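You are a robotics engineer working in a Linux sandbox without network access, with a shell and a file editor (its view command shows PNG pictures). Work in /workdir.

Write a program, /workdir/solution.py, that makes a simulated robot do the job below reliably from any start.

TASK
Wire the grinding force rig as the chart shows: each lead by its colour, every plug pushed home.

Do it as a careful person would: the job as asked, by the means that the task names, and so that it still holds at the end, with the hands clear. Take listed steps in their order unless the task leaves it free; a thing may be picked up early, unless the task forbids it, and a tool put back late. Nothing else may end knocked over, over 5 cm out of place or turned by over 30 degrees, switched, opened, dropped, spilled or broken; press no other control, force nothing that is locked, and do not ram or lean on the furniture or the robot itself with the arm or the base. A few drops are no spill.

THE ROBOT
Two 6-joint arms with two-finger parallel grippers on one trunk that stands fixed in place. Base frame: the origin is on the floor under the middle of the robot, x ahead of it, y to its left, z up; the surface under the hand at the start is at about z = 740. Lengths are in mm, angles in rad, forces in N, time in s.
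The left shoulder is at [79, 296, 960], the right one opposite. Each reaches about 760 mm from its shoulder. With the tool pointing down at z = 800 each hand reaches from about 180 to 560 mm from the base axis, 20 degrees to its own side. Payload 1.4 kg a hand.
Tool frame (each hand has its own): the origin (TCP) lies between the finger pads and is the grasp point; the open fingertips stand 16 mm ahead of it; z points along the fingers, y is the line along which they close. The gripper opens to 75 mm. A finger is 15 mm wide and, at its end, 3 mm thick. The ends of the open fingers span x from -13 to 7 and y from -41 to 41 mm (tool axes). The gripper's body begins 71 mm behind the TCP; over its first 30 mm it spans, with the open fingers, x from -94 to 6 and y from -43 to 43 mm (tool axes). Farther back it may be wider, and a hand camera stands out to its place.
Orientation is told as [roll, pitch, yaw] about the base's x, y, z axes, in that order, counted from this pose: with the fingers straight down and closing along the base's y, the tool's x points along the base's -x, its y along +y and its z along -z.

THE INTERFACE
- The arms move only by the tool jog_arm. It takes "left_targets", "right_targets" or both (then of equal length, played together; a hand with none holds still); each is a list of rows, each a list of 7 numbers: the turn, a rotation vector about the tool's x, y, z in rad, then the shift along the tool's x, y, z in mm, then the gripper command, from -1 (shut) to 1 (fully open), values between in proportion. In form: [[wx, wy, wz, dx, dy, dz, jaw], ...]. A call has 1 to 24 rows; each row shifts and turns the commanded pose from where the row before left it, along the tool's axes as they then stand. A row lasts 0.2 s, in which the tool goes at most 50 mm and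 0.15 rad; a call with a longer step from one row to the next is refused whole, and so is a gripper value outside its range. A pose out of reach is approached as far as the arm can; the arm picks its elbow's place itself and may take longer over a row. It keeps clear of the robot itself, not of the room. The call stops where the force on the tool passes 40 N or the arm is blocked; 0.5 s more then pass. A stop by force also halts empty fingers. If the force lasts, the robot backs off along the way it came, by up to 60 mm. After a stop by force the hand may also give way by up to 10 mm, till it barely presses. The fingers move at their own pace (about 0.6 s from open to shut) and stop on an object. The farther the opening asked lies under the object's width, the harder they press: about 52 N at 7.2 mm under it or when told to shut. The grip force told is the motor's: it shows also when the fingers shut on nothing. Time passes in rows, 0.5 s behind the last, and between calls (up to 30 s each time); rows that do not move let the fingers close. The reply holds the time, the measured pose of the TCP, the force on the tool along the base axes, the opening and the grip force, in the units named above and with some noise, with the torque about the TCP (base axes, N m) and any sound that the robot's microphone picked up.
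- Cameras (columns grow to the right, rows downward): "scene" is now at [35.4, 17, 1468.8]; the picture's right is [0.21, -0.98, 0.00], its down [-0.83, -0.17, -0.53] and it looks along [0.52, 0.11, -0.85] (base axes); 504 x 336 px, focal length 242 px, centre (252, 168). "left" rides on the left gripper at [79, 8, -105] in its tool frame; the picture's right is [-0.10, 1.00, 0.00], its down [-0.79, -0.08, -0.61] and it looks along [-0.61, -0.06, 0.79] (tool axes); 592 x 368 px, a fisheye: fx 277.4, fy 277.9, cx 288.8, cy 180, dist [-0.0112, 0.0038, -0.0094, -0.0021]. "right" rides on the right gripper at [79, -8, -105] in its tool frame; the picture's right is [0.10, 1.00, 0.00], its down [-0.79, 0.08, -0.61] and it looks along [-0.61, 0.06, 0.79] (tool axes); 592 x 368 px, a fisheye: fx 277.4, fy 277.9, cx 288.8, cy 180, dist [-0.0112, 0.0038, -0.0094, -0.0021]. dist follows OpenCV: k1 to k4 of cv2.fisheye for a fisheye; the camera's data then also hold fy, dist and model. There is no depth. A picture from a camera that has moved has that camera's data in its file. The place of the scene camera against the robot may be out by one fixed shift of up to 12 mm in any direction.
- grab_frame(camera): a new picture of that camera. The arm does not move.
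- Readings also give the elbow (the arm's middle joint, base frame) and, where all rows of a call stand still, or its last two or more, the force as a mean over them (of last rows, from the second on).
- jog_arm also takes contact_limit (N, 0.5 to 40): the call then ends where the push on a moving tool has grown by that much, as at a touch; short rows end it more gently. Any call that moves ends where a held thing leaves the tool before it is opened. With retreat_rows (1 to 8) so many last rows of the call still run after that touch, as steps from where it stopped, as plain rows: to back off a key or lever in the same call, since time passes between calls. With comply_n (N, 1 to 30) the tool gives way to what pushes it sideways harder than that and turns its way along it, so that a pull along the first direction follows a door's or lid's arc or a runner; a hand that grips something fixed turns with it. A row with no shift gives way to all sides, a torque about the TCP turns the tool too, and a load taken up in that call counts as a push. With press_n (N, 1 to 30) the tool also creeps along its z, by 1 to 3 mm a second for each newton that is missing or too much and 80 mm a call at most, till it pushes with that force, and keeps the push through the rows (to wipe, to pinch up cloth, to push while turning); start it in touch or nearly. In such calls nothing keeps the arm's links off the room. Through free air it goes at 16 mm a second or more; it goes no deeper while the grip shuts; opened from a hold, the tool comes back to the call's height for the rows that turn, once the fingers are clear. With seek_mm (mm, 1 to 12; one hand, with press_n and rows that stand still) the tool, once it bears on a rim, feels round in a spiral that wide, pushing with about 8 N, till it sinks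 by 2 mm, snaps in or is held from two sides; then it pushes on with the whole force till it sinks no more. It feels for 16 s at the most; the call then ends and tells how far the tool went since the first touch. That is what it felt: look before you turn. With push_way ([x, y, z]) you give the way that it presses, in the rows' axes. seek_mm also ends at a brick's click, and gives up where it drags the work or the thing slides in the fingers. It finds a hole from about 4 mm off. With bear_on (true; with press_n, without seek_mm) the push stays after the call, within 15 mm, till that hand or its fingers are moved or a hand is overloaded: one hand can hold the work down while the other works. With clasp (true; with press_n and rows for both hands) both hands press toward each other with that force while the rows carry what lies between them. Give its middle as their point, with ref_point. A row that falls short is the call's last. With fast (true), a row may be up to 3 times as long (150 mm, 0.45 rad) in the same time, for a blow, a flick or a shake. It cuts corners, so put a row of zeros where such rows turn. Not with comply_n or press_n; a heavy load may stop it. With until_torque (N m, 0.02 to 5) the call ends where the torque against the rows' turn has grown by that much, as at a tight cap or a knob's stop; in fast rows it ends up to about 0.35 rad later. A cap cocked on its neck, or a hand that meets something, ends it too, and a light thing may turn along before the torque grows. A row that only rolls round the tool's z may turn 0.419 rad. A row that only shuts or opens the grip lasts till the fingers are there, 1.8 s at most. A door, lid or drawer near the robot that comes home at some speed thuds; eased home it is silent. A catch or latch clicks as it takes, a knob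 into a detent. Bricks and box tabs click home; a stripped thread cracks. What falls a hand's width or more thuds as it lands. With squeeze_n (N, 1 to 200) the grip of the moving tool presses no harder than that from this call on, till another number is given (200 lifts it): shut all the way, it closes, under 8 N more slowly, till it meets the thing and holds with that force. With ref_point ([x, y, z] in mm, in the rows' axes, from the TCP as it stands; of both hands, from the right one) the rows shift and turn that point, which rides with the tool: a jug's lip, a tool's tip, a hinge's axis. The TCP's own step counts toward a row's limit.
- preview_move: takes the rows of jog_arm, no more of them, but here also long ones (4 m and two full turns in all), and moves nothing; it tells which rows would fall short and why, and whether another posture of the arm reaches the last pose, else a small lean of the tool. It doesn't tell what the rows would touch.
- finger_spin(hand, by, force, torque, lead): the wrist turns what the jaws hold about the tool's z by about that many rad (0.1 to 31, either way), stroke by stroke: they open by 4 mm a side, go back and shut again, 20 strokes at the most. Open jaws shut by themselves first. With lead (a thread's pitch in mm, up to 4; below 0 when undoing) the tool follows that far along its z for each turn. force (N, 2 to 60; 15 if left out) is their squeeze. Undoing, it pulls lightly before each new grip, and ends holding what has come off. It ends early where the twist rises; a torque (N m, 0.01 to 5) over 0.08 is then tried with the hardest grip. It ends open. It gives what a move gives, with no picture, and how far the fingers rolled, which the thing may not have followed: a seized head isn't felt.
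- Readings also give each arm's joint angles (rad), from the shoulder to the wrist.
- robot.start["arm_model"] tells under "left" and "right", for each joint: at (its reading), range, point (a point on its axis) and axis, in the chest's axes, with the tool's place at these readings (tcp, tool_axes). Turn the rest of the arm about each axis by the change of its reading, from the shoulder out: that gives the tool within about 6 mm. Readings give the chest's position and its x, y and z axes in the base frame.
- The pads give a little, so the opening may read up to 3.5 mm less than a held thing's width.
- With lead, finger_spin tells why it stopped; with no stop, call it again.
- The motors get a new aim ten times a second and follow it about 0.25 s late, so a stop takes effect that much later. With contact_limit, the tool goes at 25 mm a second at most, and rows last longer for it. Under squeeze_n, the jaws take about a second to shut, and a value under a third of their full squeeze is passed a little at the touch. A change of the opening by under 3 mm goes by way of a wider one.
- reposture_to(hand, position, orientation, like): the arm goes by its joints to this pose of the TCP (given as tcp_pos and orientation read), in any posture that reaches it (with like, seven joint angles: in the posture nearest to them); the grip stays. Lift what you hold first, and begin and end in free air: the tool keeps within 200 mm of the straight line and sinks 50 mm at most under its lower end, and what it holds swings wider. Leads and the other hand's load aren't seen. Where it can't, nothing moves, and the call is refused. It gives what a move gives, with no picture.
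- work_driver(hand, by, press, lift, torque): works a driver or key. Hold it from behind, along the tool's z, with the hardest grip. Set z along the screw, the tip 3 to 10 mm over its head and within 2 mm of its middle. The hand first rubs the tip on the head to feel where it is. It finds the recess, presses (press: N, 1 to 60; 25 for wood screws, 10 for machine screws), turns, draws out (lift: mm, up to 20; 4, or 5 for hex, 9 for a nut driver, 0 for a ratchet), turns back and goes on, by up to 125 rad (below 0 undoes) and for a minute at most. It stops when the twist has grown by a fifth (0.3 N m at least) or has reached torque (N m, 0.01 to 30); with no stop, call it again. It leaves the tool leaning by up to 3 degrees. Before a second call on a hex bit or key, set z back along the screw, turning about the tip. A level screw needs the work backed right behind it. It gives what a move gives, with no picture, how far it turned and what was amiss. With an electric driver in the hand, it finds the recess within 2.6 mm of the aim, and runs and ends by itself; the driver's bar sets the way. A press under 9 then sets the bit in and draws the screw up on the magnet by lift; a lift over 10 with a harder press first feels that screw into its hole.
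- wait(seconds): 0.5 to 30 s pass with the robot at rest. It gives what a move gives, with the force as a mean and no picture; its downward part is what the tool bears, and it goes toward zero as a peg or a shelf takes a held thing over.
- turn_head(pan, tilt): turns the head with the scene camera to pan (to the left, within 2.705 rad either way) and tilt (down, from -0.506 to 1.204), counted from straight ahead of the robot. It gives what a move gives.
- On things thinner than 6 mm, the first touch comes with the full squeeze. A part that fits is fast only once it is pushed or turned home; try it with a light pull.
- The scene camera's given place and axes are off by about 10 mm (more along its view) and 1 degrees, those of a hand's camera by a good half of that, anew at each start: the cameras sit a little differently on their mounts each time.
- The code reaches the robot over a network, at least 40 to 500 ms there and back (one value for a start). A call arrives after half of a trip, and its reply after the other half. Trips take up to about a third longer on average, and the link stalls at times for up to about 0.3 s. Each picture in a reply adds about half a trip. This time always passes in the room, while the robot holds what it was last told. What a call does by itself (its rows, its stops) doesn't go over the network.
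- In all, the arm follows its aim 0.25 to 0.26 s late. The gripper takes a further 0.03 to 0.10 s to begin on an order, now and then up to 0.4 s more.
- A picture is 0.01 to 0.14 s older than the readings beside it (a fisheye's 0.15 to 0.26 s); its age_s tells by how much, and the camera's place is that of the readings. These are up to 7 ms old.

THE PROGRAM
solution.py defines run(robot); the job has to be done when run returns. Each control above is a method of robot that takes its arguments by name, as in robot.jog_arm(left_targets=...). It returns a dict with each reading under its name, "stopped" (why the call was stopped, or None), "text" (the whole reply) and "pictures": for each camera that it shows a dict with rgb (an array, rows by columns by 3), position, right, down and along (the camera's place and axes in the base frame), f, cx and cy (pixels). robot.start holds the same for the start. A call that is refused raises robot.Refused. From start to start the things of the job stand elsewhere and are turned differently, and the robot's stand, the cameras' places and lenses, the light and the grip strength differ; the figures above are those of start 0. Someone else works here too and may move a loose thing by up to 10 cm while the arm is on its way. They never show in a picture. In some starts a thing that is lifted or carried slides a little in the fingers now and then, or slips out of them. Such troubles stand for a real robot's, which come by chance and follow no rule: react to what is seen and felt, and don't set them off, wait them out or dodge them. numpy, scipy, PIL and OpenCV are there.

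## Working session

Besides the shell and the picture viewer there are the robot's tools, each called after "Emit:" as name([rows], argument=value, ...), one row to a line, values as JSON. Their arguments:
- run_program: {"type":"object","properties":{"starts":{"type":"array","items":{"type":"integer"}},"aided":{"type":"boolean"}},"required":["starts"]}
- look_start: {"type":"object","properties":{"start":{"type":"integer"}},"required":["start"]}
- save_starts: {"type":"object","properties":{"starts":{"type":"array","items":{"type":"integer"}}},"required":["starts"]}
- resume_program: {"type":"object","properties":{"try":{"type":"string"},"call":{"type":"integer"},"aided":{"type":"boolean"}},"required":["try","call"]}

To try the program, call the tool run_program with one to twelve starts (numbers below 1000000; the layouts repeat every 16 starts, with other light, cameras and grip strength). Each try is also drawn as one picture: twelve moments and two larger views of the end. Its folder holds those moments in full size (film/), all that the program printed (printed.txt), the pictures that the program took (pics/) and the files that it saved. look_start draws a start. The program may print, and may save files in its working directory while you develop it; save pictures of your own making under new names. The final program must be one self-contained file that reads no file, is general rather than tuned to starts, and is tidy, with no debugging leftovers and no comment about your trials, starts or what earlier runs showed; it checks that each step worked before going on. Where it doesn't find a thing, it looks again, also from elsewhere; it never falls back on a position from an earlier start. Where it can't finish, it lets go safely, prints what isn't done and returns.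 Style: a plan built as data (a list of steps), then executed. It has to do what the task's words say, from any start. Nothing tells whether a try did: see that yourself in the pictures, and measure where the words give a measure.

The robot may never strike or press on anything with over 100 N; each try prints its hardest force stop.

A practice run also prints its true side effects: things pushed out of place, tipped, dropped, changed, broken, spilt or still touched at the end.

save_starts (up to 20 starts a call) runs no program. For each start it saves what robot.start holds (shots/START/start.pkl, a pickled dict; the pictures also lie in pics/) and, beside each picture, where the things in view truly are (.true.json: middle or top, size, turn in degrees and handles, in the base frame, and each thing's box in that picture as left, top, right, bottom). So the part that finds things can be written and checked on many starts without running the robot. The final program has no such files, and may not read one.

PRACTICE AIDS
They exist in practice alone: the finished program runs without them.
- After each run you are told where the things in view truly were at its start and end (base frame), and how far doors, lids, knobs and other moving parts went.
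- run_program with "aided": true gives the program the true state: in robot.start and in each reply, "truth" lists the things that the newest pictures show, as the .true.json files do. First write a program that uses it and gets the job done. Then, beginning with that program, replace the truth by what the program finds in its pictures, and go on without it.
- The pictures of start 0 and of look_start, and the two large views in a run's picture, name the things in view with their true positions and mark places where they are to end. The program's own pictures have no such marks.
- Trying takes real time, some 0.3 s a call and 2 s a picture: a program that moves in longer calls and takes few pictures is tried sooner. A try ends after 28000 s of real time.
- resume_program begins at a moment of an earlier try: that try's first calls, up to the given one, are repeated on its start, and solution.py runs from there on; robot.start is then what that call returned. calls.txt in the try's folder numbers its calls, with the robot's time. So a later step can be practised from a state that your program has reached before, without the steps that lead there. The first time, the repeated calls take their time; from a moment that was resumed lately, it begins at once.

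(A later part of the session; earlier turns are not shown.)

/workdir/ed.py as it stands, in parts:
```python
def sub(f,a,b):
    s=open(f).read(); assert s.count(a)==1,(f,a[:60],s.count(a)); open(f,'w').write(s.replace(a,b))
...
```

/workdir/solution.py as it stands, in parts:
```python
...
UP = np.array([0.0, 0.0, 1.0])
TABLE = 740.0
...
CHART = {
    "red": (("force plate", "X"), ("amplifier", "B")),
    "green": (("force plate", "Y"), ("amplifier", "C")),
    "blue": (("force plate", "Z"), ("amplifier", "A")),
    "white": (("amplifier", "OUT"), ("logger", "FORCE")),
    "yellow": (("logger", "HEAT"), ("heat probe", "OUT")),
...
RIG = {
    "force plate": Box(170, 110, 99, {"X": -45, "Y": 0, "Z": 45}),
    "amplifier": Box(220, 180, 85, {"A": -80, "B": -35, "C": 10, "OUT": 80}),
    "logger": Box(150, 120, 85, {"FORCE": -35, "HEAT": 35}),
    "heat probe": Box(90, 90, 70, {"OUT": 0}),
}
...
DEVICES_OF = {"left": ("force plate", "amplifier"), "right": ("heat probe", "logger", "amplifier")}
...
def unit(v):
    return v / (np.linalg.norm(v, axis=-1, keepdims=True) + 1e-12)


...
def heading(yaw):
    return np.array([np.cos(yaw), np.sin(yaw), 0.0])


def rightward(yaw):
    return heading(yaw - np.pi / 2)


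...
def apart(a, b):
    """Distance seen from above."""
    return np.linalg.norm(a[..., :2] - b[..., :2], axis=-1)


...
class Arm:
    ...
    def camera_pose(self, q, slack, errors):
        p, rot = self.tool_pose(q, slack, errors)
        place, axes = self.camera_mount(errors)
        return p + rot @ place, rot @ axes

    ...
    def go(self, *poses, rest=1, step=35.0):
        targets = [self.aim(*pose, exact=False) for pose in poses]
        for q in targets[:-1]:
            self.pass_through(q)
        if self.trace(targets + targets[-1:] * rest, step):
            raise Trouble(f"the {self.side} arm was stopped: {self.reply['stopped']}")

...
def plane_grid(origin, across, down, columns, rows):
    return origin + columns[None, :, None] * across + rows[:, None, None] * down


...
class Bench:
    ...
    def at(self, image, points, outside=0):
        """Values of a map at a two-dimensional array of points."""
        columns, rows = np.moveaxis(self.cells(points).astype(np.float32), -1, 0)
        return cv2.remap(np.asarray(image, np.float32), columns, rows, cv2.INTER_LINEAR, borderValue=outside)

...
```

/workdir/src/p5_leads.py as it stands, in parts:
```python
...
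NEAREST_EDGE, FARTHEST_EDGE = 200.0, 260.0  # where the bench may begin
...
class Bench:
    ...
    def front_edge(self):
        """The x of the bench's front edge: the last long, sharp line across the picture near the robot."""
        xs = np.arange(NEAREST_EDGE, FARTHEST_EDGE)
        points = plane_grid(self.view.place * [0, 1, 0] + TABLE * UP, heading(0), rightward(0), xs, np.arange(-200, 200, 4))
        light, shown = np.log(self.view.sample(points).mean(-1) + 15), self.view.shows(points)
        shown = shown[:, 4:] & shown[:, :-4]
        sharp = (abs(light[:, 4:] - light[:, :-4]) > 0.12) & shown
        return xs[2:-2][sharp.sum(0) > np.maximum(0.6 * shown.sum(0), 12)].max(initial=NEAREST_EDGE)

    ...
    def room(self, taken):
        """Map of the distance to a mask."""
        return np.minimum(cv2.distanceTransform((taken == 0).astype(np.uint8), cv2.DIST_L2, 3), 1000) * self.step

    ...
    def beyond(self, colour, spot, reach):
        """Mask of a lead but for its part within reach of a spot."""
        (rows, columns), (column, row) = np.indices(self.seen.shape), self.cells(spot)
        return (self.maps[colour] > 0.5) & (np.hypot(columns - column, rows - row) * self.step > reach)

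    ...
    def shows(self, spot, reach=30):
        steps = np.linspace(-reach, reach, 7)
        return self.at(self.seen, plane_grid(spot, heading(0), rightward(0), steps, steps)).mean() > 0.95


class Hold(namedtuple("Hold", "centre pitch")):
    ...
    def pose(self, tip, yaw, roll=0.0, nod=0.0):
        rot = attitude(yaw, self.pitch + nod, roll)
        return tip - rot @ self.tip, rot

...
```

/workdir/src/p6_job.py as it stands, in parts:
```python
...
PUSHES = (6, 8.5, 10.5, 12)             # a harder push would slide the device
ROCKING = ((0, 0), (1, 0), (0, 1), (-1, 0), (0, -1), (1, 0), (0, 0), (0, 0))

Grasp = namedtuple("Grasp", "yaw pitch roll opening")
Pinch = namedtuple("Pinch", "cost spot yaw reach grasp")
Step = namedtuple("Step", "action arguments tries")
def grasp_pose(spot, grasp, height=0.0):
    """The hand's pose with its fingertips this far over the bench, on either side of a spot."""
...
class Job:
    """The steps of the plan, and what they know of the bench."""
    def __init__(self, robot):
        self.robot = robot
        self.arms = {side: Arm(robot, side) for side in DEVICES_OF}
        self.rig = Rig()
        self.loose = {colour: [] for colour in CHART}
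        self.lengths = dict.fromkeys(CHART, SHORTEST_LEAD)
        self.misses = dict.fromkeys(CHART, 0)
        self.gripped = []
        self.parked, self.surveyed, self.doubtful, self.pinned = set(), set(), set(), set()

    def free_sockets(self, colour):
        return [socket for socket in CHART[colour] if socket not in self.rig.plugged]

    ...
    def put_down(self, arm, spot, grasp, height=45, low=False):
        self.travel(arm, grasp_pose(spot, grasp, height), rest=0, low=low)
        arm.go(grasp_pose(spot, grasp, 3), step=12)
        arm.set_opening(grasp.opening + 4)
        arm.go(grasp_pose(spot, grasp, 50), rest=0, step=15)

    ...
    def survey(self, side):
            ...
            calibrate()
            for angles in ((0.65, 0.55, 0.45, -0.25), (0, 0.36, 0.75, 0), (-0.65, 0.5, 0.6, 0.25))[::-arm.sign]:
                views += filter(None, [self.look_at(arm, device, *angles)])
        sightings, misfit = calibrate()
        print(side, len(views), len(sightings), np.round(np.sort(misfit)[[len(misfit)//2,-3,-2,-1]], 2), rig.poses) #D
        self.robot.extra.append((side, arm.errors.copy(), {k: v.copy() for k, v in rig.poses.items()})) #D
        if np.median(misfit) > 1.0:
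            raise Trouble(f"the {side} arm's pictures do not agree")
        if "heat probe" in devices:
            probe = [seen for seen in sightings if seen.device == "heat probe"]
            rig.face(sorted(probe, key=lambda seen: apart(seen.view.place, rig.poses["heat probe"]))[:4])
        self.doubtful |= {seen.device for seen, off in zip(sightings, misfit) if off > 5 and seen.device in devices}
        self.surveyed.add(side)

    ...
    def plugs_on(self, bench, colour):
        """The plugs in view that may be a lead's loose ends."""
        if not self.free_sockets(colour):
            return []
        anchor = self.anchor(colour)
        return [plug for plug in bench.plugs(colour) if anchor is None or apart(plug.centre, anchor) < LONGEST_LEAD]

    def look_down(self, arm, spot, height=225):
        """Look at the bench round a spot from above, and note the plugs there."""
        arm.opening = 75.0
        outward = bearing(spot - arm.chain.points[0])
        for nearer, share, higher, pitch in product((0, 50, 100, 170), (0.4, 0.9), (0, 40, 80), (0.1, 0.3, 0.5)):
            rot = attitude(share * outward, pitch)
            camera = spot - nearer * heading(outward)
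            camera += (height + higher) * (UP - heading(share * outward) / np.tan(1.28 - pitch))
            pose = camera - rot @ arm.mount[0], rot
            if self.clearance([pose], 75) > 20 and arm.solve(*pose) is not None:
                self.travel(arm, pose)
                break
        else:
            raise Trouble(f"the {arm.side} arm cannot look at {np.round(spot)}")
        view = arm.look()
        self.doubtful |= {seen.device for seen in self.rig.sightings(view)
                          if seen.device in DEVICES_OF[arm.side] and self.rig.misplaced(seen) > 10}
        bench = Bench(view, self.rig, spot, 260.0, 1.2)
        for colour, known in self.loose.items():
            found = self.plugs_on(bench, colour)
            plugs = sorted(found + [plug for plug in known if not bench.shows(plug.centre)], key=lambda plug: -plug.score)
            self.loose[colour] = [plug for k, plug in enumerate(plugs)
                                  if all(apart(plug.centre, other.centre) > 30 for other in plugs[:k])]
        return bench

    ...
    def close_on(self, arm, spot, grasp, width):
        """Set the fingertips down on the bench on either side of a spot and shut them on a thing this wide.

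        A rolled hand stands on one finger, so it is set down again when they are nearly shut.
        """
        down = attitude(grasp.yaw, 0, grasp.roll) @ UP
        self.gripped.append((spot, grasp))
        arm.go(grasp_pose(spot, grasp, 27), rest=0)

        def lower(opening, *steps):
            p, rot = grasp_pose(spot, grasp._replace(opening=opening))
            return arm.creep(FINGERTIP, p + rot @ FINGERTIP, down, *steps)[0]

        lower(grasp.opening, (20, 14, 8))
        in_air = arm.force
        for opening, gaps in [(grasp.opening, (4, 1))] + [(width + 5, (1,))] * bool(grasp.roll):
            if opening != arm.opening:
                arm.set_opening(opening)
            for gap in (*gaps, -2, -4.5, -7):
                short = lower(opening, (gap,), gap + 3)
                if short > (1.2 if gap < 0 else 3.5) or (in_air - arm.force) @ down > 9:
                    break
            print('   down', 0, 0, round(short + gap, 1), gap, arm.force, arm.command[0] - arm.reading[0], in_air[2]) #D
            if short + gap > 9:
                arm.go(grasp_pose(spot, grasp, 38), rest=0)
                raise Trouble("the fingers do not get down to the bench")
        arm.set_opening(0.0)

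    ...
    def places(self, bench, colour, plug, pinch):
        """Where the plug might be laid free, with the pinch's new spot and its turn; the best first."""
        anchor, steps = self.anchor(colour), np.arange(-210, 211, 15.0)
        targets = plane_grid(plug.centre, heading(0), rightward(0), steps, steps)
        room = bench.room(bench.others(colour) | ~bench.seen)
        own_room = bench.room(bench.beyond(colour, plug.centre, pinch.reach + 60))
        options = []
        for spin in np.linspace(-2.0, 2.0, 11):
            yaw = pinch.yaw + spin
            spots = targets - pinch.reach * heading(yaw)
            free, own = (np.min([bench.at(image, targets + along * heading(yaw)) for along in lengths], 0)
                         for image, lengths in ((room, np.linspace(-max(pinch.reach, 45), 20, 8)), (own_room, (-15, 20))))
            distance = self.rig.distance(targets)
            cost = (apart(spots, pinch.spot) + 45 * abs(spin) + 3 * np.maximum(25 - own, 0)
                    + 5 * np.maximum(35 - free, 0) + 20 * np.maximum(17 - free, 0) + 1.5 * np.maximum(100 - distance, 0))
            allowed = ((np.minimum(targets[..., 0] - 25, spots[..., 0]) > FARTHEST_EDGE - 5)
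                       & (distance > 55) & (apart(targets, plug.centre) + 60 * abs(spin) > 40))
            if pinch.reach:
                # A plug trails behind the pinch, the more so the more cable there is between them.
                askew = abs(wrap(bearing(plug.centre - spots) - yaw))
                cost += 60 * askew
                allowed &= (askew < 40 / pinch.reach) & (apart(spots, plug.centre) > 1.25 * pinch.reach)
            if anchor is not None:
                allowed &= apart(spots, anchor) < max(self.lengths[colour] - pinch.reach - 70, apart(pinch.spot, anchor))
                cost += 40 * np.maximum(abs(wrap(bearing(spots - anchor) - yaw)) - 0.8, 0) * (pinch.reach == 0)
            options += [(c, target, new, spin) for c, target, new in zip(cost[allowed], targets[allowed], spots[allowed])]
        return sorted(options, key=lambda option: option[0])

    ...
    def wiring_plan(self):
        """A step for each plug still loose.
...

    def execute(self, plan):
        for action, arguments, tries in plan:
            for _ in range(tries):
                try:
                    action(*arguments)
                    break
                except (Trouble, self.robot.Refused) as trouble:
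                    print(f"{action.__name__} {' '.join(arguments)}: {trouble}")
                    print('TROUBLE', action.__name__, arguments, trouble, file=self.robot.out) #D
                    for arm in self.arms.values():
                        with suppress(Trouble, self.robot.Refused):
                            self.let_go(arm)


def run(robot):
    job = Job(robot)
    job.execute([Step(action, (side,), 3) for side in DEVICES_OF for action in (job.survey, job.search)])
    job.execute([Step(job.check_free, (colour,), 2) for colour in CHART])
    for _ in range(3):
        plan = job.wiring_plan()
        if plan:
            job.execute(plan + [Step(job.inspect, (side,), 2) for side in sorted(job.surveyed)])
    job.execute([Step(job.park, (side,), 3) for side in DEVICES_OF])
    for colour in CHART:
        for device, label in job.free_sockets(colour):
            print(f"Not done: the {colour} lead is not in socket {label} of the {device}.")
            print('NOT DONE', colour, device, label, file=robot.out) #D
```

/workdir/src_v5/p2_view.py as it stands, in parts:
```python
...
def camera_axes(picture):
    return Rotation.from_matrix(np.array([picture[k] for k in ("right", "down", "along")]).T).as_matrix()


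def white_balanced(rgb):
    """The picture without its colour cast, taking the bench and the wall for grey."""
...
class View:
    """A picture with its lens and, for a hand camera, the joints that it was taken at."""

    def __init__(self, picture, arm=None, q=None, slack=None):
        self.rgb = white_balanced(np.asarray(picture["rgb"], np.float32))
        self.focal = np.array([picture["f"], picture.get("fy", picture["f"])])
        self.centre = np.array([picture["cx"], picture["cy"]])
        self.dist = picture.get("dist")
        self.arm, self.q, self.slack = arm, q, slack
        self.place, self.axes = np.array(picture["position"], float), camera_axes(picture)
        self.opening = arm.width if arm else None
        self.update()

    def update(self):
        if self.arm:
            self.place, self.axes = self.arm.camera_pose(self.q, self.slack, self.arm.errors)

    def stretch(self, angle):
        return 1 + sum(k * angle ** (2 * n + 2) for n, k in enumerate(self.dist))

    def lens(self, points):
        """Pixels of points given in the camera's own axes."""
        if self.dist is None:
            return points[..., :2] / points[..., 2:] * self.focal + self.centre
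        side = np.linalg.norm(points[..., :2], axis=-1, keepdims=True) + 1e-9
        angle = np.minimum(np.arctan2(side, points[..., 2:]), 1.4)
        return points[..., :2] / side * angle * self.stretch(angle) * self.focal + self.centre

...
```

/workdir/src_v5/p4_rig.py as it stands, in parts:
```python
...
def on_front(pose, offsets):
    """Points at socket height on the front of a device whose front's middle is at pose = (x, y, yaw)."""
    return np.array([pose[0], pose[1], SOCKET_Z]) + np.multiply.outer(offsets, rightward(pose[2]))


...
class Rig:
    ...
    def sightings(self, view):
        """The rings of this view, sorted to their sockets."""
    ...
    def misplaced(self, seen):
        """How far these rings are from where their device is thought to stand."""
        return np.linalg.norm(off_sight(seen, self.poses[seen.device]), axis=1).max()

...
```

```bash
cd /workdir; python3 - <<'E'
from ed import *
f='src/p2_view.py'
sub(f,'''    """A picture with its lens and, for a hand camera, the joints that it was taken at."""

    def __init__(self, picture, arm=None, q=None, slack=None):
        self.rgb = white_balanced(np.asarray(picture["rgb"], np.float32))
        self.focal = np.array([picture["f"], picture.get("fy", picture["f"])])
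        self.centre = np.array([picture["cx"], picture["cy"]])
        self.dist = picture.get("dist")
        self.arm, self.q, self.slack = arm, q, slack
        self.place, self.axes = np.array(picture["position"], float), camera_axes(picture)
        self.opening = arm.width if arm else None
        self.update()

    def update(self):
        if self.arm:
            self.place, self.axes = self.arm.camera_pose(self.q, self.slack, self.arm.errors)
''','''    """A hand camera's picture, with its fisheye lens and the joints that it was taken at."""

    def __init__(self, picture, arm, q, slack):
        self.rgb = white_balanced(np.asarray(picture["rgb"], np.float32))
        self.focal = np.array([picture["f"], picture["fy"]])
        self.centre = np.array([picture["cx"], picture["cy"]])
        self.dist = picture["dist"]
        self.arm, self.q, self.slack, self.opening = arm, q, slack, arm.width
        self.update()

    def update(self):
        """Place the camera by the arm's latest calibration."""
        self.place, self.axes = self.arm.camera_pose(self.q, self.slack, self.arm.errors)
''')
sub(f,'''        if self.dist is None:
            return points[..., :2] / points[..., 2:] * self.focal + self.centre
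''','')
sub(f,'''        if self.dist is None:
            return unit(np.concatenate([xy, np.ones_like(xy[..., :1])], -1)) @ self.axes.T
''','')
f='src/p6_job.py'
sub(f,'''        self.gripped = []
''','''        self.gripped = []
        self.touch_height = 0.0
''')
sub(f,"arm.go(grasp_pose(spot, grasp, 3), step=12)","arm.go(grasp_pose(spot, grasp, max(self.touch_height + 1, 3)), step=12)")
sub(f,'''            if short + gap > 9:
''','''            self.touch_height = short + gap
            if self.touch_height > 9:
''')
sub(f,'''        if "heat probe" in devices:
            probe = [seen for seen in sightings if seen.device == "heat probe"]
''','''        probe = [seen for seen in sightings if seen.device == "heat probe"]
        if "heat probe" in devices and probe:
''')
E
cat > mkfinal.sh <<'E'
#!/bin/bash
cd /workdir; cat src/p*.py | grep -v ' #D$' > solution.py; python3 -c "import solution"; python3 lint.py solution.py
E
chmod +x mkfinal.sh
cat > lint.py <<'E'
import ast,sys,re,collections
s=open(sys.argv[1]).read(); t=ast.parse(s)
names=collections.Counter(re.findall(r'\w+',s))
for n in ast.walk(t):
    if isinstance(n,(ast.FunctionDef,ast.ClassDef)) and names[n.name]<2 and not n.name.startswith('__') and n.name!='run': print('unused def',n.name)
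    if isinstance(n,ast.FunctionDef):
        st={x.id for x in ast.walk(n) if isinstance(x,ast.Name) and isinstance(x.ctx,ast.Store)}|{a.arg for a in n.args.args}
        ld={x.id for x in ast.walk(n) if isinstance(x,ast.Name) and isinstance(x.ctx,ast.Load)}
        for u in st-ld-{'_','self'}: print('unused local',n.name,u)
ld={x.id for x in ast.walk(t) if isinstance(x,ast.Name) and isinstance(x.ctx,ast.Load)}
for n in t.body:
    if isinstance(n,ast.Assign):
        for x in ast.walk(n):
            if isinstance(x,ast.Name) and isinstance(x.ctx,ast.Store) and x.id not in ld: print('unused const',x.id)
    if isinstance(n,(ast.Import,ast.ImportFrom)):
        for a in n.names:
            if (a.asname or a.name) not in ld: print('unused import',a.name)
sa={x.attr for x in ast.walk(t) if isinstance(x,ast.Attribute) and isinstance(x.ctx,ast.Store)}
la={x.attr for x in ast.walk(t) if isinstance(x,ast.Attribute) and isinstance(x.ctx,ast.Load)}
print('unused attr',sa-la)
import builtins
alld={x.id for x in ast.walk(t) if isinstance(x,ast.Name) and isinstance(x.ctx,ast.Store)}|{x.name for x in ast.walk(t) if isinstance(x,(ast.FunctionDef,ast.ClassDef))}|{x.arg for x in ast.walk(t) if isinstance(x,ast.arg)}|{(a.asname or a.name) for n in ast.walk(t) if isinstance(n,(ast.Import,ast.ImportFrom)) for a in n.names}|set(dir(builtins))|{x.name for x in ast.walk(t) if isinstance(x,ast.ExceptHandler)}
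print('undefined',ld-alld)
for i,l in enumerate(s.split('\n'),1):
    if len(l)>120: print(i,len(l),l)
print(len(s.split('\n')),'lines')
E
./mkfinal.sh
```

```text
unused attr set()
undefined set()
572 128         return on_front(pose, end * RIG[device].width / 2) * [1, 1, 0] + TABLE * UP, -end * rightward(pose[2]), heading(pose[2])
758 124         points = plane_grid(self.view.place * [0, 1, 0] + TABLE * UP, heading(0), rightward(0), xs, np.arange(-200, 200, 4))
772 121         bench = np.maximum(cv2.medianBlur(bench, int(22 / self.step) | 1), cv2.morphologyEx(bench, cv2.MORPH_OPEN, disc))
841 121         """Whether a lead meets both sides of a device's corner, in line with a way under it and with no way round it."""
1105 122         for x, y, z in (360, 350, 930), (360, 100, 930), (400, 230, 910), (400, 0, 920), (400, 450, 910), (300, 230, 940):
1215 122             plugs = sorted(found + [plug for plug in known if not bench.shows(plug.centre)], key=lambda plug: -plug.score)
1267 123             if apart(plug.centre, guess.centre) < 70 and bench.shows(plug.centre) or apart(plug.centre, guess.centre) < 15:
1390 122                          for image, lengths in ((room, np.linspace(-max(pinch.reach, 45), 20, 8)), (own_room, (-15, 20))))
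1393 121                     + 5 * np.maximum(35 - free, 0) + 20 * np.maximum(17 - free, 0) + 1.5 * np.maximum(100 - distance, 0))
1402 121                 allowed &= apart(spots, anchor) < max(self.lengths[colour] - pinch.reach - 70, apart(pinch.spot, anchor))
1404 122             options += [(c, target, new, spin) for c, target, new in zip(cost[allowed], targets[allowed], spots[allowed])]
1443 122         """Hold the plug this far before its socket and look between the fingers; return the ring's place and the hold."""
1457 125             sightings = [seen for seen in self.rig.sightings(view) if seen.device == device and self.rig.misplaced(seen) < 8]
1581 122         self.loose[colour] = [plug._replace(centre=held + unit(plug.centre - held) * min(apart(plug.centre, held), reach))
1596 124         return [Step(self.connect, (colour,), 4) for colour in sorted(colours, key=rank) for _ in self.free_sockets(colour)]
1623 lines
```

```bash
cd /workdir; python3 - <<'E'
from ed import *
sub('src/p4_rig.py','''        return on_front(pose, end * RIG[device].width / 2) * [1, 1, 0] + TABLE * UP, -end * rightward(pose[2]), heading(pose[2])
''','''        corner = on_front(pose, end * RIG[device].width / 2) * [1, 1, 0] + TABLE * UP
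        return corner, -end * rightward(pose[2]), heading(pose[2])
''')
f='src/p5_leads.py'
sub(f,'''        xs = np.arange(NEAREST_EDGE, FARTHEST_EDGE)
        points = plane_grid(self.view.place * [0, 1, 0] + TABLE * UP, heading(0), rightward(0), xs, np.arange(-200, 200, 4))
''','''        xs, ys = np.arange(NEAREST_EDGE, FARTHEST_EDGE), np.arange(-200, 200, 4)
        points = plane_grid(self.view.place * [0, 1, 0] + TABLE * UP, heading(0), rightward(0), xs, ys)
''')
sub(f,'''        bench = np.maximum(cv2.medianBlur(bench, int(22 / self.step) | 1), cv2.morphologyEx(bench, cv2.MORPH_OPEN, disc))
''','''        opened = cv2.morphologyEx(bench, cv2.MORPH_OPEN, disc)
        bench = np.maximum(cv2.medianBlur(bench, int(22 / self.step) | 1), opened)
''')
sub(f,'''"""Whether a lead meets both sides of a device's corner, in line with a way under it and with no way round it."""''','''"""Whether a lead meets both sides of a device's corner, in line with a way under it and not round it."""''')
f='src/p6_job.py'
sub(f,'''        for x, y, z in (360, 350, 930), (360, 100, 930), (400, 230, 910), (400, 0, 920), (400, 450, 910), (300, 230, 940):
''','''        for x, y, z in LOOKOUTS:
''')
sub(f,'''ROCKING = ((0, 0), (1, 0), (0, 1), (-1, 0), (0, -1), (1, 0), (0, 0), (0, 0))
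''','''ROCKING = ((0, 0), (1, 0), (0, 1), (-1, 0), (0, -1), (1, 0), (0, 0), (0, 0))
# Places over the left half of the bench from which to look for the devices; mirrored for the right arm.
LOOKOUTS = ((360, 350, 930), (360, 100, 930), (400, 230, 910), (400, 0, 920), (400, 450, 910), (300, 230, 940))
''')
sub(f,'''            found = self.plugs_on(bench, colour)
            plugs = sorted(found + [plug for plug in known if not bench.shows(plug.centre)], key=lambda plug: -plug.score)
''','''            out_of_sight = [plug for plug in known if not bench.shows(plug.centre)]
            plugs = sorted(self.plugs_on(bench, colour) + out_of_sight, key=lambda plug: -plug.score)
''')
sub(f,'''            if apart(plug.centre, guess.centre) < 70 and bench.shows(plug.centre) or apart(plug.centre, guess.centre) < 15:
''','''            if apart(plug.centre, guess.centre) < (70 if bench.shows(plug.centre) else 15):
''')
sub(f,'''        own_room = bench.room(bench.beyond(colour, plug.centre, pinch.reach + 60))
        options = []
''','''        own_room = bench.room(bench.beyond(colour, plug.centre, pinch.reach + 60))
        stretches = (room, np.linspace(-max(pinch.reach, 45), 20, 8)), (own_room, (-15, 20))
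        distance, options = self.rig.distance(targets), []
''')
sub(f,'''                         for image, lengths in ((room, np.linspace(-max(pinch.reach, 45), 20, 8)), (own_room, (-15, 20))))
            distance = self.rig.distance(targets)
            cost = (apart(spots, pinch.spot) + 45 * abs(spin) + 3 * np.maximum(25 - own, 0)
                    + 5 * np.maximum(35 - free, 0) + 20 * np.maximum(17 - free, 0) + 1.5 * np.maximum(100 - distance, 0))
''','''                         for image, lengths in stretches)
            cost = (apart(spots, pinch.spot) + 45 * abs(spin) + 1.5 * np.maximum(100 - distance, 0)
                    + 3 * np.maximum(25 - own, 0) + 5 * np.maximum(35 - free, 0) + 20 * np.maximum(17 - free, 0))
''')
sub(f,'''                allowed &= apart(spots, anchor) < max(self.lengths[colour] - pinch.reach - 70, apart(pinch.spot, anchor))
''','''                tether = max(self.lengths[colour] - pinch.reach - 70, apart(pinch.spot, anchor))
                allowed &= apart(spots, anchor) < tether
''')
sub(f,'''            options += [(c, target, new, spin) for c, target, new in zip(cost[allowed], targets[allowed], spots[allowed])]
''','''            options += [(*option, spin) for option in zip(cost[allowed], targets[allowed], spots[allowed])]
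''')
sub(f,'''"""Hold the plug this far before its socket and look between the fingers; return the ring's place and the hold."""''','''"""Hold the plug this far before its socket and look; return the ring's place and the hold as seen."""''')
sub(f,'''            sightings = [seen for seen in self.rig.sightings(view) if seen.device == device and self.rig.misplaced(seen) < 8]
''','''            sightings = [seen for seen in self.rig.sightings(view)
                         if seen.device == device and self.rig.misplaced(seen) < 8]
''')
sub(f,'''        self.loose[colour] = [plug._replace(centre=held + unit(plug.centre - held) * min(apart(plug.centre, held), reach))
                              for plug in self.loose[colour][:len(self.free_sockets(colour))]]
''','''        self.loose[colour] = [
            plug._replace(centre=held + unit(plug.centre - held) * min(apart(plug.centre, held), reach))
            for plug in self.loose[colour][:len(self.free_sockets(colour))]]
''')
sub(f,'''        return [Step(self.connect, (colour,), 4) for colour in sorted(colours, key=rank) for _ in self.free_sockets(colour)]
''','''        return [Step(self.connect, (colour,), 4)
                for colour in sorted(colours, key=rank) for _ in self.free_sockets(colour)]
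''')
sub(f,'''    def execute(self, plan):
''','''    def execute(self, plan):
        """Do each step; after one that fails, empty the hands and try it again."""
''')
sub(f,'''def run(robot):
    job = Job(robot)
    job.execute([Step(action, (side,), 3) for side in DEVICES_OF for action in (job.survey, job.search)])
    job.execute([Step(job.check_free, (colour,), 2) for colour in CHART])
    for _ in range(3):
        plan = job.wiring_plan()
        if plan:
            job.execute(plan + [Step(job.inspect, (side,), 2) for side in sorted(job.surveyed)])
''','''def run(robot):
    job = Job(robot)
    job.execute([Step(action, (side,), 3) for side in DEVICES_OF for action in (job.survey, job.search)]
                + [Step(job.check_free, (colour,), 2) for colour in CHART])
    for _ in range(3):  # a plug that is left over, or found loose at the inspection, goes into the next plan
        plan = job.wiring_plan()
        if plan:
            job.execute(plan + [Step(job.inspect, (side,), 2) for side in sorted(job.surveyed)])
''')
E
./mkfinal.sh; grep -n "#" solution.py | cut -c1-170; grep -n "print" solution.py; cp -r src src_v6
```

```text
unused attr set()
undefined set()
1632 lines
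17:# The chart: each lead's two sockets, the left one first.
26:# The rig from left to right: box size, and each socket's place to the right of the front's middle.
42:# ---------------------------------------------------------------- geometry
86:# ---------------------------------------------------------------- arms
88:# Sections of a finger along the tool's z: (z, x of its front edge, thickness); its rear edge is at x = 5.5.
91:TRUNK = np.array([215.0, 440.0, 875.0])  # the robot's own block reaches up to this x, |y| and z
92:STIFFNESS = np.array([80.0, 80.0, 80.0, 10.0, 10.0, 10.0])  # N m / rad
93:# What the readings leave out, with usual values and their spread: each joint's offset, sag (rad / N m)
94:# and backlash; the camera's shift and turn on its mount; the arm's height.
108:        self.limits[ELBOW] = 0.74, 2.86  # stretched farther, the arm sways; folded farther, it nears its own shoulder
160:        # Joint offsets turn the hand, but hardly shift it in the middle of its workspace.
310:# ---------------------------------------------------------------- cameras
412:# ---------------------------------------------------------------- finding sockets
524:# ---------------------------------------------------------------- the rig
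707:# ---------------------------------------------------------------- finding leads
709:BARREL_RADIUS, BARREL_HALF, PIN_TIP, BOOT_END = 6.0, 15.0, 25.0, 25.0  # a plug, from its barrel's middle
711:PITCH = 0.65  # swung this far forward, the fingers bring a plug home without meeting the panel
713:NEAREST_EDGE, FARTHEST_EDGE = 200.0, 260.0  # where the bench may begin
979:# ---------------------------------------------------------------- the job
981:FINGERTIP = np.array([5.5, 0.0, 16.0])  # the fingers' rear corner, which is lowest when they are swung forward
982:PLUG_WIDTH = 11.8                       # the opening read with a barrel in the fingers
983:EMPTY_WIDTH = 0.7                       # and the most that is read with nothing in them
984:DEPTH_HOME = 10.0                       # how deep the pin goes
985:PUSHES = (6, 8.5, 10.5, 12)             # a harder push would slide the device
987:# Places over the left half of the bench from which to look for the devices; mirrored for the right arm.
1025:    # ------------------------------------------------------------ getting about
1091:    # ------------------------------------------------------------ looking at the rig
1190:    # ------------------------------------------------------------ looking at the leads
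1291:    # ------------------------------------------------------------ taking and shifting
1344:            # The hand's own shadow can hide a plug, so a second look from above is believed.
1401:                # A plug trails behind the pinch, the more so the more cable there is between them.
1445:    # ------------------------------------------------------------ plugging in
1591:    # ------------------------------------------------------------ the plan
1624:    for _ in range(3):  # a plug that is left over, or found loose at the inspection, goes into the next plan
1288:            print(f"The {device} stands on the {colour} lead, which has to be freed by hand.")
1614:                    print(f"{action.__name__} {' '.join(arguments)}: {trouble}")
1631:            print(f"Not done: the {colour} lead is not in socket {label} of the {device}.")
```

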